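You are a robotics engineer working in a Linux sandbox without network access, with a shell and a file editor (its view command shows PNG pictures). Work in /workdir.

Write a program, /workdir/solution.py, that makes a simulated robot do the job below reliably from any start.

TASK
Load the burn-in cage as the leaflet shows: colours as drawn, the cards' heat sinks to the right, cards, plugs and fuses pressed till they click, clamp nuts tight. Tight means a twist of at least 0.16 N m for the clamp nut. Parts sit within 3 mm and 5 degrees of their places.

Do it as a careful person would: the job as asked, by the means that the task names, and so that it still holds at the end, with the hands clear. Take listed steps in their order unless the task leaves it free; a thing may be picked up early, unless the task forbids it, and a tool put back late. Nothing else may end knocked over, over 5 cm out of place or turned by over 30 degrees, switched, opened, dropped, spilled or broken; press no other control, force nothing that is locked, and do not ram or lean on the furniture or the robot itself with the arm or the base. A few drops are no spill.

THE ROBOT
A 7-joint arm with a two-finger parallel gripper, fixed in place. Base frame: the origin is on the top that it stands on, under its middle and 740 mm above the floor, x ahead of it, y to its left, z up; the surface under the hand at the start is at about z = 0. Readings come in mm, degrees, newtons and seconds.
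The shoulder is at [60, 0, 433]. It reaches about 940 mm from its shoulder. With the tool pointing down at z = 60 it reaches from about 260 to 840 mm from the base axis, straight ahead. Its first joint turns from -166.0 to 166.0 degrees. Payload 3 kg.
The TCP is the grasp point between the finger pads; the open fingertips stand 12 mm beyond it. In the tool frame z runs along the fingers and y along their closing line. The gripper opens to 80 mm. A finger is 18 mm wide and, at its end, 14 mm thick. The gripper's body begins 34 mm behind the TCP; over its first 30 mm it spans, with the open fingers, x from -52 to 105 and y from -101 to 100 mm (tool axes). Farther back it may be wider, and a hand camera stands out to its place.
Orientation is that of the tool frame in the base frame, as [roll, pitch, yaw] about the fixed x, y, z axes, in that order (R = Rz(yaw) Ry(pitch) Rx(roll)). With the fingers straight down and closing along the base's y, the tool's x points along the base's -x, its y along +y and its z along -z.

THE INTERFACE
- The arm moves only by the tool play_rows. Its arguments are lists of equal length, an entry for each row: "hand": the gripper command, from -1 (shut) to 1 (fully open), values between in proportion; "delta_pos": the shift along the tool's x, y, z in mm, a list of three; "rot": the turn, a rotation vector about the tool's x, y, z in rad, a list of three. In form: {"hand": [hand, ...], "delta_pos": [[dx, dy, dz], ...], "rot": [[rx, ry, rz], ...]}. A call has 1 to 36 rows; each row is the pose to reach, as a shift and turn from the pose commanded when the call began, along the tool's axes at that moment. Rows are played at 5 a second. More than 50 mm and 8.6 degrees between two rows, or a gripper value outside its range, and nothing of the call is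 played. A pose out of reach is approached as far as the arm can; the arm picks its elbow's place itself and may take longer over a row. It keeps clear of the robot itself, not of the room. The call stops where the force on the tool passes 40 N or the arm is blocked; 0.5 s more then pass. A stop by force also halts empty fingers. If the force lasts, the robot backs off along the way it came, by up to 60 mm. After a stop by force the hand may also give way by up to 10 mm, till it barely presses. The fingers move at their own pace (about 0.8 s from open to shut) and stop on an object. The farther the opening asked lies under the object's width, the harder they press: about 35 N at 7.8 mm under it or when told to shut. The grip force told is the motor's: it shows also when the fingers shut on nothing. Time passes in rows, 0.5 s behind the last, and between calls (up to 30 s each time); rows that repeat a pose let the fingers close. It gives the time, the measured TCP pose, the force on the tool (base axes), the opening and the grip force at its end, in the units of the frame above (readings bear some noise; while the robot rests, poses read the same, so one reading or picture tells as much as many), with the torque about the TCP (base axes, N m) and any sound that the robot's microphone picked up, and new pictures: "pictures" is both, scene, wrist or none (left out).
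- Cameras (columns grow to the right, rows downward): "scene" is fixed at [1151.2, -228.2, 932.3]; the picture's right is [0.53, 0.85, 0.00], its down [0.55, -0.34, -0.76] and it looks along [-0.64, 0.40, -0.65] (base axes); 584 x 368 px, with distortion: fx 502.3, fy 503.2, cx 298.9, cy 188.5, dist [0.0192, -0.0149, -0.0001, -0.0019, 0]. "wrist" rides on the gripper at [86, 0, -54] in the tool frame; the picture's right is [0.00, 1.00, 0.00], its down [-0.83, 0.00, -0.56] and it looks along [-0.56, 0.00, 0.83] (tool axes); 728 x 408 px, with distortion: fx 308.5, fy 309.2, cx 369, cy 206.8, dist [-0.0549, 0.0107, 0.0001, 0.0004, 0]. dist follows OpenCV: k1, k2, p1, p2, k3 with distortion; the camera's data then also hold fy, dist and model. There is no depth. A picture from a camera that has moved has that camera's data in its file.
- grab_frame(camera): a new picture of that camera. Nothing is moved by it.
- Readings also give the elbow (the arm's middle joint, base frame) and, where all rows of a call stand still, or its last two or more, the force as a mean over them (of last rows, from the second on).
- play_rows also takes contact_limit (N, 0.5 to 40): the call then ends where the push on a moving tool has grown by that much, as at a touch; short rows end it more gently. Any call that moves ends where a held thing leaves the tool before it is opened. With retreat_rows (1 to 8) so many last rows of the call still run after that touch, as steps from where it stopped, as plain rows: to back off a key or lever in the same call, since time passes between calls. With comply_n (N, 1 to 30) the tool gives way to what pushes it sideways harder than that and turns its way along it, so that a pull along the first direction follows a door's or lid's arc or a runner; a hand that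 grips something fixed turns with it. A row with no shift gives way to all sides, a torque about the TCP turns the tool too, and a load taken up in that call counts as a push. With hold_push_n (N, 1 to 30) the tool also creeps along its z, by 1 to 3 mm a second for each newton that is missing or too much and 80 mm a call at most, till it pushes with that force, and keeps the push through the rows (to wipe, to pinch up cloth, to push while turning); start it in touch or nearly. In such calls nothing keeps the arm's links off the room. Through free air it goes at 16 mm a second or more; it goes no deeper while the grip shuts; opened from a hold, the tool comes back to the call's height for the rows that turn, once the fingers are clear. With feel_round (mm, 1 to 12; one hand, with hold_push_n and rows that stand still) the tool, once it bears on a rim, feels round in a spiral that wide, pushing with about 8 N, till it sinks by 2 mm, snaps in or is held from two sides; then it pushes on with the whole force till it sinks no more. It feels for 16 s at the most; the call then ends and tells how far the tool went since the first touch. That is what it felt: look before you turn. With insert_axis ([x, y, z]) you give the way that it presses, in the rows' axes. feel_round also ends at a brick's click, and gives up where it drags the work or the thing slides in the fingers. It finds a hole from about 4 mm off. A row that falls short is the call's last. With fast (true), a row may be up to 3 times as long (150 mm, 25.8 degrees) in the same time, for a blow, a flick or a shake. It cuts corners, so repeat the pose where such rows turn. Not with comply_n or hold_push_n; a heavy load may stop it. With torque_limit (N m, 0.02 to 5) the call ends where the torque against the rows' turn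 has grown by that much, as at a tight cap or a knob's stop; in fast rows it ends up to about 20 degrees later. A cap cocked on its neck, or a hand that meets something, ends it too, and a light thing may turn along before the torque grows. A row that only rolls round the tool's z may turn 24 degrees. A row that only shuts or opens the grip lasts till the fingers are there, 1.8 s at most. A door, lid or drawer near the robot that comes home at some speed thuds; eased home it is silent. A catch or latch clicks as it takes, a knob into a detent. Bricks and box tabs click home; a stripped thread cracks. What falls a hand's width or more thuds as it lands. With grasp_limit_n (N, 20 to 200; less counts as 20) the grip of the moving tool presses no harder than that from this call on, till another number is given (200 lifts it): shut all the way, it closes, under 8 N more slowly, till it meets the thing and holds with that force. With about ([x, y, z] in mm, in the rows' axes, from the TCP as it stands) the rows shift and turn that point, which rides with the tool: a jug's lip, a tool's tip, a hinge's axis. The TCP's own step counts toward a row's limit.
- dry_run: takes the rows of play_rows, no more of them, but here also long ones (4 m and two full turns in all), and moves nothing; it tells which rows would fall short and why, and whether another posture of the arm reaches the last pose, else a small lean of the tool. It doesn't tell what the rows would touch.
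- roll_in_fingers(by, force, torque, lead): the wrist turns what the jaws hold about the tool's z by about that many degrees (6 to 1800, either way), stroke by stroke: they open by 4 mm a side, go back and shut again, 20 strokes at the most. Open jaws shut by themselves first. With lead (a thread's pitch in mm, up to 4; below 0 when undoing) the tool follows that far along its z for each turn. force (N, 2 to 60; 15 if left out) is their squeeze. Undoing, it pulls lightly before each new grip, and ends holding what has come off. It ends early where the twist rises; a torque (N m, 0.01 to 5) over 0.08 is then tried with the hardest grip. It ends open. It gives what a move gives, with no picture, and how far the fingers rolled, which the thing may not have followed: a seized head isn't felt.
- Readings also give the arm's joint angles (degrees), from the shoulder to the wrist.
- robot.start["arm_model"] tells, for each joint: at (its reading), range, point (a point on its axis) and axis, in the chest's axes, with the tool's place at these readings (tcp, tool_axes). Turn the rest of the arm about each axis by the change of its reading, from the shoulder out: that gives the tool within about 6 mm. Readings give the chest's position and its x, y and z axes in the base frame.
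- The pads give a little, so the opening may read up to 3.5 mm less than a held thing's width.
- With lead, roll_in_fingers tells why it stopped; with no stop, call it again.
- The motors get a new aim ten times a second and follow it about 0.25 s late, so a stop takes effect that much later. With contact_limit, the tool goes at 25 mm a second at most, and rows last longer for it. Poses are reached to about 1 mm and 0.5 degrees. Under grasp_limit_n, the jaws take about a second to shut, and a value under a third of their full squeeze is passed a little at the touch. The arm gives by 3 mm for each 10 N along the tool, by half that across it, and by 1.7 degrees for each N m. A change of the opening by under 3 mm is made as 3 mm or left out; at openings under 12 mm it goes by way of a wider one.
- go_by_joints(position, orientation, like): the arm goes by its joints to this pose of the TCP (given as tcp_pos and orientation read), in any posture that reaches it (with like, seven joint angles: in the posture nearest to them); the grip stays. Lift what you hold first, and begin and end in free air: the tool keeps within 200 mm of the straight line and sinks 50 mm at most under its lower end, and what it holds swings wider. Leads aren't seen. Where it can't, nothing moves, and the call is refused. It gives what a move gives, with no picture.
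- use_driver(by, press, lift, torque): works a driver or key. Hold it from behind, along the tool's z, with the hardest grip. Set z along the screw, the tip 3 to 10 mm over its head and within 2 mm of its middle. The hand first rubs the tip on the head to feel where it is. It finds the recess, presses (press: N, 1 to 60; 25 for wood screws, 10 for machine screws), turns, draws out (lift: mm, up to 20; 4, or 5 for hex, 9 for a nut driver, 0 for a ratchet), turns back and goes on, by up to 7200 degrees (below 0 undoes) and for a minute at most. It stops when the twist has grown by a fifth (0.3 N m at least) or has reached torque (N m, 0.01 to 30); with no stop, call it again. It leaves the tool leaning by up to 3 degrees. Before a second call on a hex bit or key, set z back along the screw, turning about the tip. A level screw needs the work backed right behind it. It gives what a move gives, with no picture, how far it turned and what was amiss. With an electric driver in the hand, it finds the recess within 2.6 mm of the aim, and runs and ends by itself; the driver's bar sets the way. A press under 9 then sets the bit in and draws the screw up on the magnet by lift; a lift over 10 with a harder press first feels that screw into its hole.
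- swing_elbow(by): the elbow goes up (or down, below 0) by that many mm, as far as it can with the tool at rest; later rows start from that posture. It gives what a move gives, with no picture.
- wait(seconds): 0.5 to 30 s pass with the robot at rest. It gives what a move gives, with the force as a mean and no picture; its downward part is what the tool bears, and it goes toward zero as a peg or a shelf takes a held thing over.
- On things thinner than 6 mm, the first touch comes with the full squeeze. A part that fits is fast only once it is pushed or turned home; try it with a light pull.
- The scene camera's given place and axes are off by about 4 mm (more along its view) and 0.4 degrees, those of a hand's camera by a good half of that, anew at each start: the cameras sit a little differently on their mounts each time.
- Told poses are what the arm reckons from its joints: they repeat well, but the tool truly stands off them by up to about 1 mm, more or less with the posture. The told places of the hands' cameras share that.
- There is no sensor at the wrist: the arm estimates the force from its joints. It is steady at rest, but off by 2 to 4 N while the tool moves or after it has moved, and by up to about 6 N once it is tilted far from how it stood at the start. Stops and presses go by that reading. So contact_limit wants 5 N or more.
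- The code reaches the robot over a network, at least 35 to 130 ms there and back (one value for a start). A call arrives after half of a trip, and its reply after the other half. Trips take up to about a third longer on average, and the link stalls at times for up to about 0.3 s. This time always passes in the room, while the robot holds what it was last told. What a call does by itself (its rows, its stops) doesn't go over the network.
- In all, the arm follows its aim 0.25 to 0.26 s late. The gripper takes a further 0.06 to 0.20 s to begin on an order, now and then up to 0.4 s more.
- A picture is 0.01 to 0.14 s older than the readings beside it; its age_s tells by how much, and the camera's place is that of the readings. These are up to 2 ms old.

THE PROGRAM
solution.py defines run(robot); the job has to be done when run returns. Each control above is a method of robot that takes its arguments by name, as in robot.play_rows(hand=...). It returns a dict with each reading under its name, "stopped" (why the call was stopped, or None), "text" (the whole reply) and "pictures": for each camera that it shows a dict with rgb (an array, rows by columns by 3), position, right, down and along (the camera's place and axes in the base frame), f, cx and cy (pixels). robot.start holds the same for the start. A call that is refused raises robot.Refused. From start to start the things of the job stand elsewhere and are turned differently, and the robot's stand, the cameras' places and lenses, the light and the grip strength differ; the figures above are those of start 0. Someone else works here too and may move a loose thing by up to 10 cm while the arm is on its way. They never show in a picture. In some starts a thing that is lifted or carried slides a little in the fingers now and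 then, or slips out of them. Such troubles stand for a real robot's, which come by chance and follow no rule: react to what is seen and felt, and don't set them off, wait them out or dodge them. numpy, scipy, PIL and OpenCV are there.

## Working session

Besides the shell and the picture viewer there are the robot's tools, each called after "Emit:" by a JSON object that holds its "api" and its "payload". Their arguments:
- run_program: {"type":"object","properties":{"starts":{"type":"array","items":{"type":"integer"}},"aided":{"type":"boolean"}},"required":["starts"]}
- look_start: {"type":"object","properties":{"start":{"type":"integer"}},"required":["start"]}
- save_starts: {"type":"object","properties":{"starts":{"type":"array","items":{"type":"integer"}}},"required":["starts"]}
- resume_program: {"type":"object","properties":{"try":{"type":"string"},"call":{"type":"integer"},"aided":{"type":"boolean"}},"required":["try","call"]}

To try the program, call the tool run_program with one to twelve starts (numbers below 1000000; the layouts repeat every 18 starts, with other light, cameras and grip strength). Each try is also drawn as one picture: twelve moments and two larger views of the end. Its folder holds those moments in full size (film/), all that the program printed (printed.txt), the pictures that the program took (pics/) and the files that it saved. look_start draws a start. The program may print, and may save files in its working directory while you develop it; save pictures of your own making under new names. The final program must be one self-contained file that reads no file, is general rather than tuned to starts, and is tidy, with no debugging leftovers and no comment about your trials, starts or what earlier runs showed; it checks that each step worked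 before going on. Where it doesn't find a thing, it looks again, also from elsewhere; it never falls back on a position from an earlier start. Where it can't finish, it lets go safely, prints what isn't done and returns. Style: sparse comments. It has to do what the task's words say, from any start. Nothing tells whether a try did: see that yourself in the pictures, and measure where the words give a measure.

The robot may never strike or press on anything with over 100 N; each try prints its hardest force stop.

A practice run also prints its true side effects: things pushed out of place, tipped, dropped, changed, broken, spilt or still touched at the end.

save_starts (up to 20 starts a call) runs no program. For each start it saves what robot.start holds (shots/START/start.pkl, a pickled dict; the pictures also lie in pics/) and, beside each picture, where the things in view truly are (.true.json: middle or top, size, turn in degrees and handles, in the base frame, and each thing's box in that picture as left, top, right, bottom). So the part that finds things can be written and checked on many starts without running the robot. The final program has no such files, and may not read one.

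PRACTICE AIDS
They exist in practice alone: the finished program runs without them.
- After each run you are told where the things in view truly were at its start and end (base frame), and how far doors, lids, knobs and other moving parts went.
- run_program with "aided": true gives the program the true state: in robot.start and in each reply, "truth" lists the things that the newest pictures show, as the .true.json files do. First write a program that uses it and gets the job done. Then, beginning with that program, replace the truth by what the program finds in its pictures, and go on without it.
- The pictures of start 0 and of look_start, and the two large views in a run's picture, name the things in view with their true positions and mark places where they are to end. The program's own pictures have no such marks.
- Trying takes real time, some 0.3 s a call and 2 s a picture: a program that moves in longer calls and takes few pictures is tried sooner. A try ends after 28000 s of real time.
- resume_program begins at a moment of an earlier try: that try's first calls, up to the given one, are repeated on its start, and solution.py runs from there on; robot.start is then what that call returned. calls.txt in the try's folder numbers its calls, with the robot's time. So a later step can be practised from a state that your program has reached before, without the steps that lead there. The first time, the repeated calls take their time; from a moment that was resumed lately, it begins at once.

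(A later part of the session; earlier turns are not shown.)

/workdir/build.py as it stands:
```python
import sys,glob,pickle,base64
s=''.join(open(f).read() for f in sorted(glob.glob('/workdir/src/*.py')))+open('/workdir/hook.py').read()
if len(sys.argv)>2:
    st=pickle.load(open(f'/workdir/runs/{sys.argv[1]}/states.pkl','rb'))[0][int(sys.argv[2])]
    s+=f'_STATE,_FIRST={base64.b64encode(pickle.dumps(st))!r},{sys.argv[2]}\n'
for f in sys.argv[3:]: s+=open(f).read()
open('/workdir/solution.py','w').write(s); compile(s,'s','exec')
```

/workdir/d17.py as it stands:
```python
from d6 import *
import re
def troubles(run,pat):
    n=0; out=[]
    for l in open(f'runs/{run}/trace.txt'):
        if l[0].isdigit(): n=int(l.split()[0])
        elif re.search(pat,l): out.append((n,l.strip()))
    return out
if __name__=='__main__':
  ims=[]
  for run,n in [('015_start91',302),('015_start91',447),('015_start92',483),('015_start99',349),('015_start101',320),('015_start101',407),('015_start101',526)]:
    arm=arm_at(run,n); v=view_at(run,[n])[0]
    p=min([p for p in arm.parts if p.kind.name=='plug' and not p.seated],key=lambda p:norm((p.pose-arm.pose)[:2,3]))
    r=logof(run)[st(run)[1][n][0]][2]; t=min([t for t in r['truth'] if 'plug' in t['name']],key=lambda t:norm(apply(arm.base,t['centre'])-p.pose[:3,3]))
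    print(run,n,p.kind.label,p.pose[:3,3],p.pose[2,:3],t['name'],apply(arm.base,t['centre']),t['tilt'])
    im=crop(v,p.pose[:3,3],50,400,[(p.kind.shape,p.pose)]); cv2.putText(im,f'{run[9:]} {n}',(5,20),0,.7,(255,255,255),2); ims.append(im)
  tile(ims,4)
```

```bash
cd /workdir && cat src/i_job.py
```

```text
# ---------------------------------------------------------------- the job

NUT_TORQUE, NUT_PITCH = 0.28, 0.8
MOST_MOVES, MOST_MISHAPS = 24, 6
WINDOW = (-520, 520, -320, 240)
ROUND = [(-340, -10), (-210, -10), (-290, 130), (-120, 150), (60, 215), (200, 150), (350, 130), (400, -70), (270, -110), (170, -60)]
WIDER_ROUND = [(-440, 60), (-330, 40), (-400, -170), (-240, -170), (-70, -190), (-50, 0), (50, 60), (100, -190), (180, 0), (300, 30),
               (320, -210), (460, -130), (460, 100), (280, 190)]


class Job:
    def __init__(self, robot):
        self.arm = Arm(robot)
        self.todo = None
        self.way_back, self.lodged, self.felt_empty = None, None, False

    # -- looking round

    def sweep(self, places, **options):
        views = (self.arm.look_at(np.array([x, y, 15.0]), 250, **options) for x, y in places)
        return [view for view in views if view]

    def views_of(self, point, sides=(90, 270)):
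        views = (self.arm.look_at(point, 230, side + np.array(both_ways(25, 50))) for side in sides)
        return [view for view in views if view]

    def prepare(self):
        arm = self.arm
        views = locate_kit(arm) + self.sweep(ROUND, square=3)
        self.todo = seats(*self.read_leaflet(views))
        self.take_stock(views)
        stored = [part for part in arm.parts if part.upright]
        arm.fixtures["holders"] = np.array([B for part in stored for B in holder_boxes(part)]).reshape(-1, 4, 4)
        del arm.fixtures["unknown"]

    def read_leaflet(self, views):
        arm, sheet = self.arm, find_leaflet(views)
        for x in (100, -50, 250, -200):
            if sheet is None:
                views = views + self.sweep([(x, 230)], yaws=(60, 90, 120, 240, 270, 300))
                sheet = find_leaflet(views)
        if sheet is None:
            raise Trouble("the leaflet was not found")
        arm.fixtures["leaflet"] = leaflet_boxes(sheet)
        readings = [found for found in (read_colours(view, sheet) for view in views) if found]
        for distance, leans in ((230, (-15, 0)), (260, (0, 15)), (210, (-30, -15)), (300, (15, 0, -15))):
            view = arm.look_at(apply(sheet, DRAWING_AT), distance, range(30, 151, 15), leans, square=1)
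            found = view and read_colours(view, sheet)
            if found in readings:
                return found
            readings += [found] if found else []
        if not readings:
            raise Trouble("the leaflet could not be read")
        return max(readings, key=readings.count)

    def loose(self, kind):
        return [part for part in self.arm.parts if part.kind is kind and not part.seated]

    def missing(self):
        wanted = collections.Counter(kind for kind, _ in self.todo)
        return [kind for kind in wanted for _ in range(wanted[kind] - len(self.loose(kind)))]

    def take_stock(self, views=None):
        """Finds all loose parts anew, and looks from more places if one of them does not show."""
        arm, views = self.arm, views or self.sweep(ROUND, square=3)
        arm.parts = [part for part in arm.parts if part.seated] + [self.lodged] * bool(self.lodged)
        for places in ([], WIDER_ROUND):
            if self.missing():
                views = views + self.sweep(places, leans=(-15, -30, 0))
                arm.parts += find_parts(self.missing(), views, WINDOW, arm.parts, arm.fixtures["leaflet"])
                for kind in self.missing():
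                    arm.parts += self.find_fallen_card(kind, views) if kind.name == "card" else []
        arm.fixtures["clutter"] = find_clutter(views, arm.parts)
        note("stock", len(arm.parts), *[f"{p.kind.label[0] + p.kind.name[0]}{p.pose[:3, 3].round().astype(int).tolist()}{p.score:.2f}".replace(' ', '') for p in arm.parts if not p.seated])

    def find_fallen_card(self, kind, views):
        arm, found = self.arm, []
        for handle in Clues(kind, views, arm.parts, arm.fixtures).handles(WINDOW, 3):
            found.append(fit_fallen_card(kind, handle, views + self.views_of(handle, (90, 210, 330)), arm.parts, arm.fixtures))
            note("fallen", kind.label, handle, found[-1].pose[:3, 3], found[-1].pose[2, :3], round(found[-1].score, 2))
            if found[-1].score > 0.58:
                break
        return [part for part in sorted(found, key=lambda part: -part.score)[:1] if part.score > 0.48]

    def sight(self, part, views):
        """Refits a part that lies under the camera and tells how far its pose changed."""
        blockers = blockers_near(self.arm.parts, part.pose, part)
        pose, share = fit_resting(part.kind, part.pose, views + part.views * part.askew, blockers)
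        if part.askew:
            share = fit_part(part.kind, pose, views, (0.3,) * 6, (2,), blockers)[1]
        if share < 0.7:
            farther = fit_resting(part.kind, part.pose, views, blockers, (20, 14, 10, 6, 4, 3, 2))
            if farther[1] > share + 0.2:
                (pose, share), part.views = farther, []
        if part.kind is GUIDE:
            pose = right_way_round(GUIDE, pose, views + part.views, blockers)
        change = gap(pose, part.pose)
        note("sight", part.kind.label, pose[:3, 3], np.array(change), round(share, 2))
        if share < 0.42:
            raise Trouble(f"the {part.kind.label} is not where it was")
        part.pose = pose
        return change

    def sits(self, kind, seat, heights, views):
        """The height at which these views show a part of this kind in its place, or None."""
        blockers = [p.blocker for p in self.arm.parts if p.seated]
        fits = [fit_part(kind, up(height, seat), views, (1, 1, 1, 1.5, 1.5, 1.5), (5, 3, 2, 2), blockers) for height in heights]
        pose, share = max(fits, key=lambda found: found[1])
        aside, height = norm((pose - seat)[:2, 3]), (pose - seat)[2, 3]
        note("sits", kind.label, (pose - seat)[:3, 3], rotation_of(inverse(seat) @ pose), round(share, 2))
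        if share > 0.6 and aside < 2.8 and min(heights) - 2.5 < height < max(heights) + 2.5 and gap(pose, seat)[1] < 5:
            return height
        return None

    # -- picking up

    def pick(self, part, take):
        """Takes a part; gives up without a touch, for a new plan, if it lies otherwise than was planned for."""
        arm, offset = self.arm, inverse(part.pose) @ take.tool
        above = max(part.top + 30 - take.tool[2, 3], 60)
        arm.travel(backed(arm.headroom(take.tool, take.joints, (above + 10, above)), take.tool), take.joints)
        arm.width = max(take.opening, 50)
        views = [arm.look()]
        distance, angle = self.sight(part, views)
        if distance > 2.5 or angle > 6 and part.kind is not NUT:
            return False
        arm.width = take.opening
        views.append(arm.look(backed(50 if part.askew else 26, part.pose @ offset)))
        self.sight(part, views)
        tool = part.pose @ offset
        arm.failures.append(tool)
        if not arm.line(tool, 5, contact_limit=7):
            if arm.pose[2, 3] > tool[2, 3] + 1.6:
                raise Trouble(f"the fingers met something at the {part.kind.label}")
            arm.line(tool)
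        if not max(take.grip.settled.width - 3.6, 0.3) < arm.grip(0) < take.grip.width + 1.5:
            arm.grip(take.opening)
            raise Trouble(f"the {part.kind.label} was not gripped well")
        miss = inverse(arm.pose) @ tool
        arm.held, arm.held_width, part.views = part, min(arm.reading["opening"], take.grip.settled.width), []
        arm.hold = take.grip.settled.pose @ inverse(nudge(np.r_[miss[0, 3], 0, miss[2, 3], 0, rotation_of(miss)[1], 0]))
        back = Stance(take.grip, tool @ inverse(take.grip.pose), take.joints, take.opening, 0.0)
        self.way_back = None if part.askew or take.grip.settled.width != take.grip.width else Move(0, None, back, back.pose)
        if part.askew and not arm.line(backed(30, arm.aim), 5, 0, contact_limit=18) and not arm.line(up(30, arm.aim), 5, 0, contact_limit=18):
            self.let_go(take.opening, self.held_pose())
            raise Trouble(f"the {part.kind.label} is stuck")
        self.rise(part.kind.clear + 40, part.kind.clear + 20)
        arm.failures.pop()
        return True

    def rise(self, height, least=None):
        """Goes straight up, slowly at first; as little as least will do where the arm is cramped."""
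        arm = self.arm
        height = arm.headroom(arm.aim, arm.joints, np.linspace(least or height, height, 3))
        heights = [h for h in (3, 8, 15, 25, 40, 60, 80, 100, 125) if h < height] + [height]
        if not arm.play([(up if arm.held else backed)(h, arm.aim) for h in heights]):
            raise Trouble("the hand was stopped on its way up")

    def check_hold(self, view):
        arm = self.arm
        hold, share = fit_held(arm.held.kind, arm.hold, view)
        note("hold", arm.held.kind.label, (inverse(hold) @ arm.hold @ (0, 0, 8, 1))[[0, 2]] - (0, 8), round(rotation_of(inverse(hold) @ arm.hold)[1], 1), round(share, 2))
        if share > 0.45:
            arm.hold = hold

    # -- setting down

    def held_pose(self):
        return self.arm.pose @ inverse(self.arm.hold)

    def let_go(self, opening, pose):
        arm = self.arm
        arm.grip(opening)
        arm.held.pose, arm.held = pose, None

    def set_down(self, move, leeway=4.0):
        """Lowers the held part till it touches; a card that is let go on its edge then tips over."""
        arm, put = self.arm, move.put
        tipping = arm.held.kind.name == "card" and move is not self.way_back
        clear = 12 + arm.held.kind.clear * (move is self.way_back)
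        height = arm.headroom(put.pose @ arm.hold, put.joints, (clear + 35, clear + 20))
        arm.travel(up(height, put.pose) @ arm.hold, put.joints)
        self.check_hold(arm.look())
        arm.line(up(clear, put.pose) @ arm.hold, 15, 0)
        for _ in range(2):
            arm.line(up(-2.5 - 8 * tipping, put.pose) @ arm.hold, 2, contact_limit=5)
            landed = self.held_pose()
            note("set down", landed[:3, 3] - put.pose[:3, 3])
            if landed[2, 3] < put.pose[2, 3] + leeway + 8 * tipping:
                part = arm.held
                self.let_go(80 if tipping else put.opening, shift(*(landed - put.pose)[:2, 3]) @ move.rest)
                above = max(part.top + 25 - arm.aim[2, 3], 30)
                return self.rise(above + (30 if tipping else 15), above)
        self.rise(clear + 20)
        raise Trouble("something lies where a part was to be set down")

    def true_seat(self, view, seat):
        """The seat as this view of the board shows it."""
        arm = self.arm
        view = view.without([apply(self.held_pose(), arm.held.kind.shape.corners)] if arm.held else [])
        origin, _, share = fit_board([view], (1, 1, 0.4, 0.02, 0.02, 0.3), (4, 3, 2, 2), [p.blocker for p in arm.parts if p.seated])
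        note("board", (origin @ seat - seat)[:3, 3], rotation_of(origin)[2].round(2), round(share, 2))
        return origin @ seat if share > 0.4 else seat

    def set_in(self, put, seat):
        """Lowers the held part into its place, drives it home where the grip allows, lets go and rises."""
        arm, part, kind = self.arm, self.arm.held, self.arm.held.kind
        release = put.pose[2, 3] - seat[2, 3]
        turned, target = inverse(up(release, seat)) @ put.pose, seat
        lowest, entered = (release, release + 2) if release > kind.proud + 1 else (kind.proud - 4, kind.entered)

        def tool(height):
            return up(height, target) @ turned @ arm.hold

        def height():
            return self.held_pose()[2, 3] - target[2, 3]

        arm.travel(tool(arm.headroom(tool(0), put.joints, kind.clear + np.array([55, 40, 20]))), put.joints)
        arm.failures.append(put.tool)
        view, clicks = arm.look(), arm.clicks
        self.check_hold(view)
        target = self.true_seat(view, seat)
        for attempt in range(5):
            view = arm.look(tool(kind.clear + 12), 15)
            self.check_hold(view)
            target = self.true_seat(view, seat)
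            distance, angle = gap(arm.hold, put.grip.pose)
            if (distance > 3 or angle > 4) and not stance(arm, Grip(arm.hold, put.grip.width, 0, True), put.pose, arm.obstacles()):
                raise Trouble(f"the {kind.label} has slid too far in the fingers")
            arm.line(tool(kind.clear + 4), 5)
            arm.line(tool(lowest), 2, contact_limit=7)
            note("set in", kind.label, (self.held_pose() - target)[:3, 3])
            if attempt and entered < height() < kind.clear + 2:
                arm.play([arm.aim] * 3, hold_push_n=8, feel_round=1.0 + attempt, insert_axis=(-arm.aim[2, :3]).tolist())
                note("felt", (self.held_pose() - target)[:3, 3])
            if height() < entered + 0.15 * attempt:
                break
        else:
            raise Trouble(f"the {kind.label} did not go in")
        arm.failures.pop()
        if kind.clicks and release < 1 and arm.clicks == clicks:
            arm.line(up(-11 - height(), arm.aim), 1.5, 0, contact_limit=25)
            note("pushed", height(), arm.clicks - clicks)
        part.home = arm.clicks > clicks and height() < 2 if kind.clicks else kind is not NUT
        if kind is NUT:
            arm.held = None
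            return self.tighten(part)
        self.let_go(put.opening, up(height(), seat) @ turned)
        self.rise(28)

    def press(self, part, seat):
        """Presses a part that has been set in with the shut fingers till it clicks."""
        arm, clicks, depth = self.arm, self.arm.clicks, np.inf
        top = (part.kind.boxes[:, 2, 3] + part.kind.boxes[:, 3, 2]).max()
        clear = max(part.kind.proud, (part.pose - seat)[2, 3]) + 10
        for spot in np.outer((0, -6, 6), X if part.kind is FUSE else Y):
            obstacles, options = arm.obstacles(without=part), []
            for yaw, lean in itertools.product(range(0, 360, 15), both_ways(8, 16)):
                grip = Grip(hand_down(spot + (top + 12 + abs(lean) / 8) * Z, yaw, lean), 0, abs(lean) / 3, True)
                options.append(stance(arm, grip, seat, obstacles, gap(seat @ grip.pose, arm.aim)[1] / 20))
            way = cheapest(options)
            if not way:
                continue
            note("press way", describe(way))
            arm.grip(0)
            if np.any(np.array(gap(up(clear, way.tool), arm.aim)) > (50, 10)):
                arm.travel(up(clear + 25, way.tool), way.joints)
            arm.line(up(clear, way.tool), 10)
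            for force in (10, 22, 35):
                arm.line(up(-15, way.tool), 1.5, 0, contact_limit=force)
                depth = arm.pose[2, 3] - way.tool[2, 3]
                note("press", force, round(depth, 1), arm.clicks - clicks)
                if arm.clicks > clicks or depth < -3 or depth > part.kind.proud + 4 and force > 20:
                    break
            self.rise(35)
            if arm.clicks > clicks or not -3 < depth < part.kind.proud + 4:
                break
        self.felt_empty = depth < -3 and arm.clicks == clicks
        if not (-5 < depth < 2.5 if arm.clicks > clicks else -3 < depth < 1):
            raise Trouble(f"the {part.kind.label} did not click home")
        part.home = True

    def reach_round(self, part):
        """Brings the open fingers round a nut that sits on its stud."""
        arm = self.arm
        way = taking(arm, NUT, NUT.grips[0], part.pose, arm.obstacles(without=part))
        if not way:
            raise Trouble("a nut on its stud is out of reach")
        arm.travel(up(50, way.tool), way.joints)
        arm.width = way.opening
        if not arm.line(way.tool, 5, contact_limit=7):
            raise Trouble("the fingers met something at a nut")

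    def tighten(self, part):
        arm = self.arm
        for _ in range(4):
            arm.call("roll_in_fingers", by=1800, force=20, torque=NUT_TORQUE, lead=NUT_PITCH)
            arm.aim, arm.width = arm.pose, arm.reading["opening"]
            note("rolled", arm.reading["fingers rolled"], arm.pose[2, 3].round(1), arm.reading["stopped"])
            part.home = "torque asked for" in arm.reading["text"]
            if part.home:
                break
        self.rise(35)
        if not part.home:
            raise Trouble("a nut did not come tight")

    # -- the steps

    def plan(self):
        """The next move for one of the like steps that are due, which becomes the first; fallen parts go first."""
        for step in [step for step in self.todo if step[0].name == self.todo[0][0].name]:
            kind, seat = step
            parts = self.loose(kind)
            fallen = [p for p in parts if inside(p.pose[:3, 3], BOARD_EDGE) > -15 or kind.name == "card" and not p.upright]
            for choice, skewed in itertools.product((fallen, [p for p in parts if p not in fallen]), (False, True)):
                part, move = choose_move(self.arm, choice, seat, skewed)
                if move:
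                    note("move", kind.label, round(move.cost), describe(move.take), describe(move.put))
                    self.todo.sort(key=lambda other: other is not step)
                    return part, move
        return None, None

    def shove(self):
        """Pushes a part that is due but cannot be gripped to another place."""
        arm, kind = self.arm, self.todo[0][0]
        stroke = cheapest(way_to_shove(arm, part) for part in self.loose(kind))
        if not stroke:
            raise Trouble(f"no {kind.label} was found within reach")
        note("shove", describe(stroke.take), describe(stroke.put))
        arm.failures.append(stroke.take.tool)
        arm.grip(0)
        arm.travel(backed(60, stroke.take.tool), stroke.take.joints)
        if arm.line(stroke.take.tool, 5, contact_limit=6):
            arm.line(stroke.put.tool, 4, contact_limit=9)
        self.free_hand()
        self.take_stock()

    def advance(self):
        """Makes one move toward a step's end and tells whether the step is done."""
        arm, part, self.lodged = self.arm, self.lodged, None
        if not part:
            part, move = self.plan()
            if not move:
                self.shove()
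            if not move or not self.pick(part, move.take):
                return False
            if move.rest is not None:
                self.set_down(move)
                if part.kind.name == "card":
                    self.take_stock()
                return False
            self.set_in(move.put, self.todo[0][1])
        kind, seat = self.todo[0]
        if kind.clicks and not part.home:
            self.press(part, seat)
        if kind is NUT and not part.home:
            self.reach_round(part)
            self.tighten(part)
        part.pose = seat
        view = arm.look(up(arm.headroom(arm.aim, arm.joints, (45, 30, 15)), arm.aim))
        if self.sits(kind, seat, [0], [view]) is None and self.sits(kind, seat, [0], self.views_of(seat[:3, 3])) is None:
            raise Trouble(f"the {kind.label} does not sit right")
        part.seated = True
        return True

    def put_away(self):
        """Sets the held part down where it was taken or else in a free place."""
        arm = self.arm
        moves = Planner(arm, arm.held, None).ways_to_lay_down(Grip(arm.hold, arm.held_width, 0, False))
        for move, leeway in zip([self.way_back] * bool(self.way_back) + moves, (4, 8, 15, 25)):
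            with contextlib.suppress(Trouble):
                return self.set_down(move, leeway)
            if not arm.held or arm.slipped:
                break
        raise Trouble("a part could not be set down")

    def free_hand(self):
        """Rises with open fingers, after setting down what they still hold."""
        arm = self.arm
        arm.aim = arm.pose
        if arm.slipped:
            self.let_go(arm.held_width + 8, arm.held.pose)
        least = arm.held.kind.clear + 20 if arm.held and arm.pose[2, 3] < 160 else 20
        self.rise(np.clip(190 - arm.aim[2, 3], least, 90), least)
        if arm.held:
            self.put_away()
            self.rise(40, 10)
        arm.grip(80)

    def recover(self):
        """Finds out anew where the parts are; the one at work may be in its place already."""
        kind, seat = self.todo[0]
        self.free_hand()
        height = self.sits(kind, seat, {0, kind.proud, *kind.releases}, self.views_of(seat[:3, 3]))
        self.lodged, self.felt_empty = None if height is None or self.felt_empty else Part(kind, up(height, seat)), False
        self.take_stock()

    def do_step(self):
        mishaps, troubled = 0, False
        for _ in range(MOST_MOVES):
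            try:
                if troubled:
                    self.recover()
                troubled = False
                checkpoint(self)
                if self.advance():
                    return
            except Trouble as trouble:
                note("TROUBLE", trouble)
                mishaps, troubled = mishaps + 1, True
                if mishaps > MOST_MISHAPS:
                    raise
        raise Trouble(f"the {self.todo[0][0].label} could not be brought to its place")

    def work(self):
        for attempts_left in (2, 1, 0) if self.todo is None else ():
            try:
                self.prepare()
                break
            except Trouble:
                if not attempts_left:
                    raise
                self.free_hand()
        while self.todo:
            self.do_step()
            del self.todo[0]


def run(robot):
    job = Job(robot)
    restore(job)
    try:
        job.work()
        print("The cage is loaded.")
    except Trouble as trouble:
        undone = ", ".join(kind.label for kind, _ in job.todo) if job.todo else "all steps"
        print(f"Stopped because {trouble}. Not done: {undone}.")
    for _ in range(2):
        with contextlib.suppress(Trouble):
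            return job.free_hand()
```

```bash
cd /workdir && cat ev_guide.py && cat x_dropg.py && cat x_drop.py && cat d6.py && cat why.py && cat tr.sh nt.sh && ls runs && free -m
```

```text
from d21 import *
import multiprocessing as mp
POSES={'flat125':shift(-258,125,14)@turn(X,90),'flat184':shift(-258,184,14)@turn(X,-90),'edge202':shift(-257,202,11)@turn(X,-99),'lean':shift(-254,126,21)@turn(X,70),'pins':shift(-256,152,43)@turn(Y,5),'up164':shift(-257,164,33),'flat66':shift(-257,-60,14)@turn(X,90)}
def one(run):
    out=[]
    for name,P in POSES.items():
        arm=arm_at(run,min(st(run)[0])); gs=[p for p in arm.parts if p.kind is GUIDE]; S=[s for _,s in seats([],[])[:2]]
        gs[0].pose,gs[0].seated=S[0],True; part=gs[1]; part.pose=P; t=time.process_time()
        p,m=choose_move(arm,[part],S[1]); sk=''
        if not m: sk='S'; p,m=choose_move(arm,[part],S[1],True)
        out.append(f"{name}:{sk}{m and round(m.cost)}/{time.process_time()-t:.0f}s")
        if not m: pl=Planner(arm,part,S[1]); out.append(str(tally(why_not(arm,g,part.pose,pl.obstacles) for g in grips_as_it_lies(part))).replace("'",'').replace(' ',''))
    return run[9:]+' '+' '.join(out)
if __name__=='__main__':
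    with mp.Pool(2) as p:
        for s in p.imap(one,[f'016_start{s}' for s in (109,110,112,117,119,122)]): print(s)
import os as _os
_ID = int(_os.getcwd().rsplit('start', 1)[1]); _rng = np.random.default_rng(_ID + _FIRST); _dropped = set()
_pick = Job.pick
def _pick2(self, part, take):
    ok = _pick(self, part, take); arm = self.arm
    if ok and part.kind.name == 'guide' and len(self.todo) not in _dropped:
        _dropped.add(len(self.todo))
        arm.line(about(arm.aim, np.r_[_rng.normal(0, 2), _rng.choice((-1, 1)) * _rng.uniform(2.5, 6), _rng.uniform(-30, 0), _rng.normal(0, 2, 3) * (2, 1, .5)]))
        held, arm.held = arm.held, None; arm.grip(arm.held_width + 8); note('dropped'); arm.held = held; arm.grip(0)
    return ok
Job.pick = _pick2
_advance = Job.advance
def _adv(self):
    if len(self.todo) <= 17: raise SystemError('subset done')
    return _advance(self)
Job.advance = _adv
import os as _os
_ID = int(_os.getcwd().rsplit('start', 1)[1]); _rng = np.random.default_rng(_ID + _FIRST); _dropped = set()
_pick = Job.pick
def _pick2(self, part, take):
    ok = _pick(self, part, take); arm = self.arm
    if ok and part.kind.name == 'card' and len(self.todo) not in _dropped and len(self.todo) in (17, 15, 13):
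        _dropped.add(len(self.todo)); far = _rng.choice((3, 6, 30))
        arm.line(about(arm.aim, np.r_[_rng.normal(0, far, 2), _rng.uniform(0, 15), _rng.normal(0, 2, 3)]))
        held, arm.held = arm.held, None; arm.grip(arm.held_width + 5); note('dropped', far); arm.held = held; arm.grip(0)
    return ok
Job.pick = _pick2
_advance = Job.advance
def _adv(self):
    if len(self.todo) <= 11: raise SystemError('subset done')
    return _advance(self)
Job.advance = _adv
from d3 import *
KINDS={k.label:k for k in [GUIDE,FUSE,BAR,NUT,*CARDS.values(),*PLUGS.values()]}
def state_at(run,n):
    b=st(run)[1]; return b[n][1]
def next_state(run,n):
    b=st(run)[1]; return b[min(k for k in b if k>n)][1]
def view_at(run,ns):
    log=logof(run); b=st(run)[1]; out=[]
    for n in ns:
        i,a=b[n]; r=fat(log[i][2]); T=a['base']@tool_pose(r); out.append(View(r['pictures']['wrist'],T@a['mount'],T,r['opening'],a['gain']))
    return out
def crop(v,P,h=45,size=400,items=()):
    return draw(v,items,size/(2*h),(P,h),.65)
def arm_at(run,n,key=None):
    """An Arm in the state it had after call n, with the world of the latest picture or checkpoint."""
    log=logof(run); cps,b=st(run); first=min(b); off=first-b[first][0]
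    cands=[(k,0,v[1]) for k,v in b.items() if k<=n]+[(k,1,v['arm']) for k,v in cps.items() if k<=n]
    d=dict(max(cands,key=lambda c:c[:2])[2]) if cands else {}
    class R: start=fat(log[0][2])
    arm=Arm(R)
    if d:
        parts=[]
        for v in d.pop('parts'):
            p=Part(KINDS[v['kind']],v['pose']); vars(p).update({**v,'kind':p.kind}); parts.append(p)
        held=d.pop('held'); vars(arm).update(d); arm.parts=parts; arm.held=None if held is None else parts[held]
    arm.reading=fat(log[n-off if b else n][2]); arm.aim=arm.pose
    return arm
import collections, dev
_src=open('/workdir/src/h_plan.py').read(); _s=_src[_src.index('def stance'):_src.index('def grips_as_it')]
for _k,_r in enumerate(['angle','ground','hand','room/reach','links']): _s=_s.replace('return None',f'return "{_r}"' if _r!='room/reach' else 'return "room" if room<=0.3 else "reach" if not found else "above"',1)
exec(_s.replace('def stance','def why_not'),vars(dev)); why_not=dev.why_not
def tally(rs): return dict(collections.Counter(r if isinstance(r,str) else 'ok' for r in rs))
#!/bin/bash
# tr.sh run from to
awk -v a=$2 -v b=$3 '/^[0-9]/{n=$1} n>=a && n<=b' runs/$1/trace.txt | sed "s/  */ /g; s/the force on the tool changed.*/touch/; s/{'pictures': 'wrist'}/pic/; s/'contact_limit'/cl/; s/ q \[[^]]*\]/${4:+&}/" | cut -c1-${W:-210}
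#!/bin/bash
# nt.sh run from to [pattern]: notes with call numbers
awk -v a=$2 -v b=$3 '/^[0-9]/{n=$1} n>=a && n<=b && /^#/{print n, $0}' runs/$1/trace.txt | grep -E "${4:-.}" | sed "s/  */ /g; s/\[ /[/g; s/ # / /" | cut -c1-${W:-150}
002_start2
003_start0
004_start1
005_start0
006_start1
007_start0
007_start1
007_start11
007_start14
007_start2
007_start9
008_start1
009_start18
009_start19
009_start20
009_start27
009_start29
009_start32
010_start36
010_start38
010_start39
010_start45
010_start47
010_start50
011_start54
011_start56
011_start57
011_start63
011_start65
011_start68
012_start54
012_start56
012_start57
012_start63
012_start65
012_start68
013_start54
013_start56
013_start57
013_start63
013_start65
013_start68
014_start72
014_start73
014_start74
014_start81
014_start83
014_start86
015_start101
015_start104
015_start90
015_start91
015_start92
015_start99
016_start109
016_start110
016_start112
016_start117
016_start119
016_start122
017_start126
017_start127
017_start128
017_start135
017_start137
017_start140
               total        used        free      shared  buff/cache   available
Mem:            3984         317        3265          13         631        3667
Swap:              0           0           0
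```

View /workdir/start0/pics/000_scene.png

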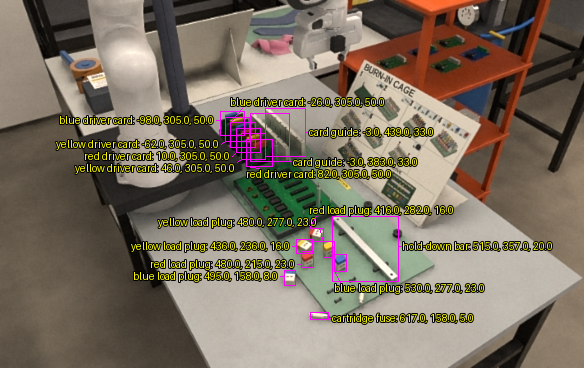

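```bash
cd /workdir && python3 build.py && timeout 400 python3 ev_guide.py; cat d21.py d3.py dev.py | head -80
```

```text
109 flat125:SNone/2s {hand:58,ground:26} flat184:43/1s edge202:53/5s lean:82/8s pins:0/1s up164:1/0s flat66:SNone/2s {hand:58,ground:26}
110 flat125:SNone/2s {hand:58,ground:26} flat184:SNone/17s {hand:34,ok:14,reach:10,ground:26} edge202:SNone/15s {hand:29,ok:8,ground:40,reach:7} lean:91/7s pins:0/1s up164:1/0s flat66:SNone/2s {hand:58,ground:26}
112 flat125:SNone/2s {hand:58,ground:26} flat184:58/6s edge202:87/7s lean:88/5s pins:0/1s up164:2/0s flat66:SNone/2s {hand:58,ground:26}
117 flat125:SNone/2s {hand:58,ground:26} flat184:89/8s edge202:S100/9s lean:93/7s pins:0/1s up164:1/0s flat66:SNone/3s {hand:58,ground:26}
119 flat125:SNone/3s {hand:58,ground:26} flat184:42/1s edge202:53/2s lean:84/5s pins:0/1s up164:1/0s flat66:SNone/2s {hand:58,ground:26}
122 flat125:SNone/2s {hand:58,ground:26} flat184:SNone/2s {hand:58,ground:26} edge202:SNone/2s {hand:44,ground:40} lean:90/8s pins:0/1s up164:1/0s flat66:SNone/2s {hand:58,ground:26}
from d17 import *
from why import *
def desc(st):
    T = st.tool; return f"{T[:3,3].round().astype(int).tolist()} yaw{heading(np.cross(T[:3,1],Z)*-1):.0f} lean{np.degrees(np.arcsin(-T[2,0])):.0f}/{np.degrees(np.arcsin(T[2,1])):.0f} w{st.grip.width:.0f}+{st.opening-st.grip.width:.0f} c{st.cost:.1f}"
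def case(a):
    run,n,*P=a.split(':'); n=int(n); b=st(run)[1]; arm=arm_at(run,min(k for k in b if k>n)); P=np.array(P,float); arm.failures=[]
    part=min([p for p in arm.parts if p.kind.name=='card'],key=lambda p:norm(p.pose[:3,3]-P))
    cps=st(run)[0]; todo=cps[max(k for k in cps if k<=n)]['todo']
    seat=[s for k,s in todo if k==part.kind.label][0]
    return arm,part,seat
if __name__=='__main__':
  for a in sys.argv[1:]:
    arm,part,seat=case(a); pl=Planner(arm,part,seat); gs=grips_as_it_lies(part); t=time.process_time()
    print(a,part.kind.label,len(gs),{w:tally(why_not(arm,g,part.pose,pl.obstacles) for g in gs if g.width==w) for w in {g.width for g in gs}})
    p,m=choose_move(arm,[part],seat); print('   ',m and (round(m.cost),desc(m.take),desc(m.put),m.rest is None),round(time.process_time()-t))
from dev import *
def st(run): return pickle.load(open(f'runs/{run}/states.pkl','rb'))
def views(run):
    log=logof(run); b=st(run)[1]; out={}
    last=b[max(b)][1]
    for n,(i,a) in b.items():
        r=fat(log[i][2])
        if 'wrist' not in r['pictures']: continue
        T=last['base']@tool_pose(r); out[n]=View(r['pictures']['wrist'],T@last['mount'],T,r['opening'],last['gain'])
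    return out,last
if __name__=='__main__':
  ims=[]
  for s in (18,19,29,32):
    V,a=views(f'009_start{s}'); ks=sorted(V)
    sheet=find_leaflet([V[k] for k in ks[:15]]); print(s,apply(sheet,(102,48.5,0)),heading(sheet[:,0]))
    for k in ks[-2:]:
        v=V[k]; im=bgr(v); c=np.round(v.project(apply(sheet,(102,48.5,0)))).astype(int)
        x0,y0=max(c[0]-90,0),max(c[1]-70,0); im=cv2.resize(im[y0:y0+140,x0:x0+180],None,fx=3,fy=3,interpolation=cv2.INTER_CUBIC)
        for heights in ((56.5, 67), (31, 36)):
            spots = np.array([[(102 + x * 11.8 / 32 + dx, y + dy, 0) for y in heights for dx in (-0.8, 0.8) for dy in (-0.8, 0.8)] for x in SLOTS])
            uv = v.project(apply(sheet, spots))
            for p in uv.reshape(-1,2): cv2.circle(im,tuple(np.round((p-(x0,y0)+.5)*3).astype(int)),1,(255,0,255),-1)
            print(np.median(sample(v.rgb, uv), 1).round().astype(int).tolist(), v.shows(uv).all())
        ims.append(im)
  tile(ims,2)
import glob, pickle, json, sys, time
for _f in sorted(glob.glob('/workdir/src/*.py')): exec(compile(open(_f).read(),_f,'exec'))
def load(run, frame=np.eye(4), corr=np.zeros(6)):
    out=[]
    for r in pickle.load(open(glob.glob(f'/workdir/runs/{run}*/log.pkl')[0],'rb')):
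        tool=tool_pose(dict(tcp_pos=r['tcp'],orientation=r['ori']))
        out.append(View(r['pic'],inverse(frame)@View.told_pose(r['pic'])@nudge(corr),inverse(frame)@tool,r['opening']))
    return out
def draw(view,items,scale=2,crop=None,gamma=.75,wire=False):
    im=(255*(view.rgb[...,::-1]/255.)**gamma).astype(np.uint8)
    o=np.zeros(2)
    if crop is not None:
        if len(crop)==2: 
            c=np.round(view.project(np.array(crop[0],float))).astype(int); h=crop[1]
            c=np.clip(c,h,view.size-h); crop=(c[0]-h,c[1]-h,c[0]+h,c[1]+h)
        im=im[crop[1]:crop[3],crop[0]:crop[2]]; o=np.array(crop[:2])
    im=cv2.resize(im,None,fx=scale,fy=scale,interpolation=cv2.INTER_CUBIC)
    for shape,c in items:
        if c.shape==(4,4): c=apply(c,shape.corners)
        if wire:
            P=np.concatenate([np.linspace(c[i],c[j],int(2+norm(c[i]-c[j])*1.0)) for i,j,_,_ in shape.edges])
        else:
            f=shape.outline(c,view,view.pose,2.)
            if not f: continue
            P=c[f[0]]+f[2][:,None]*(c[f[1]]-c[f[0]])+f[4]*(not wire)
        P=P[~shape.hides(c,P-(0 if wire else f[4]),view.pose[:3,3])]
        for p in (view.project(P)-o+.5)*scale-.5: cv2.circle(im,tuple(np.round(p*4).astype(int)),3,(255,0,255),-1,cv2.LINE_AA,2)
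    return im
def tile(ims,cols,out='v/a.png'):
    h=max(i.shape[0] for i in ims); w=max(i.shape[1] for i in ims); rows=(len(ims)+cols-1)//cols
    M=np.zeros((rows*h,cols*w,3),np.uint8)
    for k,i in enumerate(ims): M[k//cols*h:k//cols*h+i.shape[0],k%cols*w:k%cols*w+i.shape[1]]=i
    cv2.imwrite('/workdir/'+out,M)
def tri(obs):
    A=np.zeros((3,3)); b=np.zeros(3)
    for v,uv in obs:
        d=unit(v.rays([uv])[0]); M=np.eye(3)-np.outer(d,d); A+=M; b+=M@v.pose[:3,3]
    P=np.linalg.solve(A,b)
    return P.round(1),[np.round(v.project(P)-uv,1) for v,uv in obs]
np.set_printoptions(suppress=True,precision=2,linewidth=180)
```

```bash
cd /workdir && for r in runs/0{09,10,11,12,13,14,15,16}_*; do awk -v r=$r '/^[0-9]/{n=$1; last=$0} /TROUBLE/ && /slipped|slid/ {print r, n, $0; print "     ", substr(last,1,200)}' $r/trace.txt; done 2>/dev/null | cut -c1-230
```

```text
runs/010_start36 103 # TROUBLE the blue card slipped out of the fingers
      103 play t221 [-281.8   20.5  168. ] F [0. 1. 0.] o 0.0 q [105   4   0 162   7  25   9]  stopped in row 7: the held thing left the tool; the commanded pose is now the measured one
runs/010_start36 144 # TROUBLE the blue card slipped out of the fingers
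      144 play t305 [-349.2   18.7  171.6] F [-1.  2.  1.] o 0.0 q [ 28  29  59 165 -55   3 -42]  stopped in row 1: the held thing left the tool; the commanded pose is now the measured one
runs/010_start39 49 # TROUBLE the guide slipped out of the fingers
      49 play t116 [-258.4  150.2  108.8] F [0. 1. 0.] o 0.0 q [ 85  26   0 146  -1   9 -94]  stopped in row 6: the held thing left the tool; the commanded pose is now the measured one
runs/010_start39 424 # TROUBLE the red plug has slid too far in the fingers
      424 play t895 [ 47.8 -41.5  87.3] F [ 1. -0.  2.] o 15.1 q [ 22  30  16 148  31  -2  95] {'pictures': 'wrist'} 
runs/010_start39 584 # TROUBLE the fuse has slid too far in the fingers
      584 play t1188 [ 51.4 -77.3  68.8] F [ 1. -0.  0.] o 8.6 q [-18  42  30 147 -35   2  40] {'pictures': 'wrist'} 
runs/014_start72 87 # TROUBLE the red card slipped out of the fingers
      87 play t177 [-247.2   36.8  174.2] F [-0.  1.  2.] o 0.0 q [100   2  -2 167  -6  14 -78]  
runs/014_start72 520 # TROUBLE the yellow card slipped out of the fingers
      520 play t1003 [-176.6   27.3  187. ] F [-0.  1.  1.] o 0.0 q [ 90  -3  -5 170 -11  14  95]  
runs/014_start72 636 # TROUBLE the yellow card slipped out of the fingers
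      636 go_b t1211 [-13.2  19.2 257.4] F [-0.  1.  3.] o 0.0 q [ 81 -12 -15 162 -56  38 -66]  heard: thud; stopped: the held thing left the tool; the commanded pose is now the measured one
runs/014_start73 142 # TROUBLE the red card slipped out of the fingers
      142 play t298 [-151.     5.   187.4] F [ 1. -1.  1.] o 0.0 q [  64   -1    0  168    2   14 -113]  
runs/014_start73 313 # TROUBLE the yellow card slipped out of the fingers
      313 play t657 [-314.8   12.6  178.8] F [ 0. -1.  1.] o 0.0 q [ 86  -1   8 167  -4  24  12]  
runs/014_start73 470 # TROUBLE the blue card slipped out of the fingers
      470 play t947 [-273.9   21.4  174. ] F [1. 0. 1.] o 0.0 q [ 88   1  -6 173 -17   3 103]  
runs/014_start74 88 # TROUBLE the red card slipped out of the fingers
      88 play t190 [-245.6   20.2  182.6] F [-2.  3. -1.] o 0.0 q [  24   57    3   68    0   55 -154]  
runs/014_start74 178 # TROUBLE the yellow card slipped out of the fingers
      178 play t387 [-204.5    7.4  185.7] F [-2.  0.  1.] o 0.0 q [ 36  60  -2  60 -20  74 -46]  
runs/014_start74 257 # TROUBLE the blue card slipped out of the fingers
      257 play t566 [-338.1   24.1  172.1] F [-1.  1.  0.] o 0.0 q [  25   64   -2   67  -23   20 -138]  
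runs/014_start81 86 # TROUBLE the red card slipped out of the fingers
      86 play t185 [-243.9   16.1  181.5] F [ 1.  1. -1.] o 0.0 q [ -21   57    1   67   -3   57 -157]  
runs/014_start81 131 # TROUBLE the red card slipped out of the fingers
      131 play t288 [-268.1   68.9  107.7] F [ 2. -0. -1.] o 0.0 q [-35  69   2  61  49  60  -8] {'contact_limit': 18} stopped in row 4: the held thing left the tool; the commanded pose is now the measured 
runs/014_start81 218 # TROUBLE the yellow card slipped out of the fingers
      218 play t480 [-203.7   12.1  171.1] F [2. 3. 1.] o 0.0 q [-14  57  -1  68 -22  66 -48]  
runs/014_start83 93 # TROUBLE the red card slipped out of the fingers
      93 play t188 [-253.8   15.9  176.5] F [-0.  1. -1.] o 0.0 q [ 31  -4  21 172  67  28  32]  
runs/014_start83 241 # TROUBLE the yellow card slipped out of the fingers
      241 play t465 [-319.8   15.   176.5] F [-0. -1. -1.] o 0.0 q [ 55  -3  13 170  14  23   8]  
runs/014_start83 349 # TROUBLE the red card slipped out of the fingers
      349 play t680 [-226.8  -19.8  200.9] F [-1. -1. -2.] o 0.0 q [  18   12   -2  159 -134  -28  -76]  
runs/014_start86 87 # TROUBLE the red card slipped out of the fingers
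      87 play t182 [-253.8   38.   177.7] F [-0. -1.  2.] o 0.0 q [  20   44    3   93   -2   42 -157]  
runs/014_start86 207 # TROUBLE the yellow card slipped out of the fingers
      207 play t431 [-318.5   18.2  123.5] F [-1. -1.  0.] o 0.0 q [ 21  64   2  64  -3  53 -66]  stopped in row 5: the held thing left the tool; the commanded pose is now the measured one
runs/014_start86 253 # TROUBLE the yellow card slipped out of the fingers
      253 play t532 [-317.5   16.7  172.6] F [-0. -2.  1.] o 0.0 q [ 23  63   4  58 -15  65 -61]  
runs/014_start86 353 # TROUBLE the red card slipped out of the fingers
      353 play t736 [-269.2  -48.4  186.4] F [-0. -2. -0.] o 0.0 q [ 32  47  -2  90 -30  30 -18]  
runs/014_start86 396 # TROUBLE the red card slipped out of the fingers
      396 play t814 [-201.4  -31.9   92.8] F [ 1. -1.  0.] o 0.0 q [ 42  76  -8  47 -20  88 -37] {'contact_limit': 18} stopped in row 6: the held thing left the tool; the commanded pose is now the measured 
runs/014_start86 448 # TROUBLE the red card has slid too far in the fingers
      448 play t914 [ 39.9  37.  163.1] F [1. 0. 1.] o 39.1 q [ 32  28   0 123  21  65  16] {'pictures': 'wrist'} 
runs/015_start101 53 # TROUBLE the guide slipped out of the fingers
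      53 play t100 [-257.   151.4  116.3] F [-4.  1. -1.] o 0.0 q [ 52  21   0 153   1   5 -84]  stopped in row 7: the held thing left the tool; the commanded pose is now the measured one
runs/015_start91 119 # TROUBLE the yellow card slipped out of the fingers
      119 play t226 [-317.7   16.8  156.3] F [-1.  0.  1.] o 0.0 q [ 89   5   4 171  -5   4   8]  stopped in row 7: the held thing left the tool; the commanded pose is now the measured one
runs/016_start119 151 # TROUBLE the yellow card slipped out of the fingers
      151 play t308 [-209.8   14.3  156.6] F [ 0. -1.  0.] o 0.0 q [  85   10  -26  161  146    2 -131]  stopped in row 7: the held thing left the tool; the commanded pose is now the measured one
```

```bash
cd /workdir && ./tr.sh 010_start39 46 75 | cut -c1-200; echo; ./tr.sh 015_start101 50 80 | cut -c1-200
```

```text
46 play t111 [-258.6 150.5 81.4] F [0. 1. 1.] o 22.1 pic 
 T card guide [-258.4 151.1 33. ] -180 0
# sight guide [-258.41 150.73 33.14] [0.13 0.01] 0.83
47 play t113 [-258.7 150.9 56.6] F [0. 1. 1.] o 22.1 {cl: 7} 
48 play t114 [-258.5 150.6 55.6] F [2. 1. 1.] o 11.7 
49 play t116 [-258.4 150.2 108.8] F [0. 1. 0.] o 0.0 stopped in row 6: the held thing left the tool; the commanded pose is now the measured one
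# TROUBLE the guide slipped out of the fingers
50 play t117 [-258.3 150.4 108.7] F [0. 1. 1.] o 22.1 
51 play t119 [-258.2 149.7 190.3] F [-0. 1. -1.] o 22.1 
52 play t121 [-258.2 149.7 190.1] F [ 0. 1. -1.] o 79.6 
53 go_b t122 [-127.6 112.7 182.9] F [-1. 2. 2.] o 79.6 
54 go_b t124 [ 2.2 26.1 190.6] F [0. 2. 2.] o 79.6 
55 play t125 [ 2. 26.4 190.6] F [0. 2. 2.] o 79.6 pic 
 T red driver card [-172.9 17.4 50. ] 0 1
56 go_b t127 [ 26.1 -22.8 191.2] F [-0. 0. 1.] o 79.6 
57 play t128 [ 25.9 -22.6 191.1] F [-0. 0. 1.] o 79.6 pic 
 T red load plug [168.1 5.6 16. ] -120 90
# sits guide [-0.52 0.11 -0.12] [-0.1 0.78 -1.66] 0.12
58 go_b t130 [-169.8 50.5 176.9] F [ 2. -0. 2.] o 79.6 
59 go_b t132 [-338.8 20.2 168.4] F [1. 1. 2.] o 79.6 
60 play t133 [-338. 19.8 168.3] F [0. 1. 2.] o 79.6 pic 
 T blue driver card [-352.9 16.8 50. ] 0 1
61 go_b t134 [-207.6 19.9 168.4] F [0. 1. 0.] o 79.6 
62 play t135 [-208. 19.9 168.4] F [0. 2. 0.] o 79.6 pic 
 T yellow driver card [-208.9 17.3 50. ] 0 1
63 go_b t137 [-288.3 160.3 168.7] F [1. 1. 1.] o 79.6 
64 play t138 [-288.2 160.3 168.6] F [1. 1. 1.] o 79.6 pic 
 T card guide [-257.4 151.1 33. ] -180 0
65 go_b t140 [-118.6 180.6 168.7] F [0. 2. 1.] o 79.6 
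66 play t142 [-117.9 180.5 168.6] F [0. 2. 1.] o 79.6 pic 
 T card guide [-257.4 151.1 33. ] -180 0
67 go_b t143 [ 62.1 204.2 170.6] F [-1. 1. 1.] o 79.6 
68 play t144 [ 62.1 204.4 171.3] F [-1. 1. 1.] o 79.6 pic 
 T red load plug [168.1 5.6 16. ] -120 90
69 go_b t146 [202.1 179.8 168.4] F [0. 2. 1.] o 79.6 
70 play t147 [202. 179.9 168.6] F [0. 2. 1.] o 79.6 pic 
 T hold-down bar [259.9 70.9 20. ] 0 0
71 go_b t148 [351.6 118.8 171. ] F [-0. 1. 0.] o 79.6 
72 play t149 [351.8 119.1 171.1] F [0. 0. 1.] o 79.6 pic 
 T hold-down bar [259.9 70.9 20. ] 0 0
73 go_b t151 [401.8 -38.3 169. ] F [1. 2. 1.] o 79.6 
74 play t153 [401.7 -39.6 168.4] F [0. 2. 2.] o 79.6 pic 
 T cartridge fuse [386.4 -85.7 13. ] -54 0
75 go_b t155 [272.1 -79.9 168.6] F [2. 2. 2.] o 79.6 

50 play t95 [-257.2 151.4 81.8] F [-1. 1. 2.] o 21.9 pic 
 T card guide [-258.1 152.3 33. ] 180 0
# sight guide [-257.09 151.71 33.14] [0.08 0.03] 0.88
51 play t97 [-257.3 151.9 56.3] F [-1. -0. -0.] o 21.9 {cl: 7} 
52 play t98 [-257.3 151.9 56.3] F [ 1. -0. 4.] o 11.9 
53 play t100 [-257. 151.4 116.3] F [-4. 1. -1.] o 0.0 stopped in row 7: the held thing left the tool; the commanded pose is now the measured one
# TROUBLE the guide slipped out of the fingers
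54 play t101 [-257. 151.4 116.3] F [-3. 2. -1.] o 20.0 
55 play t103 [-256.8 150.6 190.1] F [0. 1. 2.] o 20.0 
56 play t105 [-257. 150.6 190. ] F [1. 1. 3.] o 79.9 
57 go_b t107 [-123. 112.8 182.6] F [0. 2. 2.] o 79.9 
58 go_b t108 [ -0.2 24.5 191.5] F [0. 3. 3.] o 79.9 
59 play t109 [ -0.2 24.5 191.5] F [0. 3. 4.] o 79.9 pic 
 T red driver card [-173.2 17.9 50. ] 0 1
60 go_b t112 [ 22.8 -24.5 191.1] F [-0. -0. -0.] o 79.9 
61 play t112 [ 22.8 -24.4 191. ] F [-0. -0. -0.] o 79.9 pic 
 T red load plug [153.4 13.6 16. ] -42 90
# sits guide [ 0.03 0.51 -0.06] [-0.51 -0.02 -1.21] 0.08
62 go_b t114 [-161.4 57.3 179.3] F [-1. 0. 2.] o 79.9 
63 go_b t116 [-340.3 17.9 168.4] F [ 2. -1. 3.] o 79.9 
64 play t117 [-340.3 18.3 168.4] F [ 2. -0. 3.] o 79.9 pic 
 T blue driver card [-352.9 17.9 50. ] 0 1
65 go_b t119 [-209.7 17.8 168.5] F [2. 2. 3.] o 79.9 
66 play t119 [-210. 17.9 168.5] F [2. 2. 3.] o 79.9 pic 
 T yellow driver card [-208.6 17.9 50. ] 0 1
67 go_b t121 [-290.4 158. 168.1] F [1. 1. 4.] o 79.9 
68 play t122 [-289.8 158. 168.4] F [1. 1. 4.] o 79.9 pic 
 T card guide [-257.4 151.6 33. ] 180 0
69 go_b t124 [-120.7 178.6 168.5] F [-1. 2. 6.] o 79.9 
70 play t126 [-119.7 178.3 168.3] F [0. 1. 6.] o 79.9 pic 
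 T card guide [-257.4 151.6 33. ] 180 0
71 go_b t128 [ 59.3 202.6 170.8] F [2. 2. 4.] o 79.9 
72 play t129 [ 59.9 202.1 170.7] F [1. 1. 4.] o 79.9 pic 
 T red load plug [153.4 13.6 16. ] -42 90
73 go_b t131 [200.7 178.7 168.1] F [2. 2. 3.] o 79.9 
74 play t132 [200.3 178.6 168.2] F [2. 3. 2.] o 79.9 pic 
 T hold-down bar [260.9 70.2 20. ] 0 0
75 go_b t133 [350. 158. 168.5] F [2. 2. 2.] o 79.9 
76 play t134 [349.9 158.3 168.7] F [1. 2. 2.] o 79.9 pic 
 T hold-down bar [260.9 70.2 20. ] 0 0
77 go_b t137 [399.5 -40.5 167.5] F [0. 0. 3.] o 79.9 
78 play t138 [400. -42. 168.8] F [1. 1. 3.] o 79.9 pic 
 T cartridge fuse [417.2 -45.1 5. ] 52 102
79 go_b t140 [269.7 -81.8 168.1] F [1. 3. 3.] o 79.9 
80 play t141 [270. -81.9 168.1] F [1. 3. 3.] o 79.9 pic 
 T blue load plug [275.8 -9.7 23. ] 0 0
```

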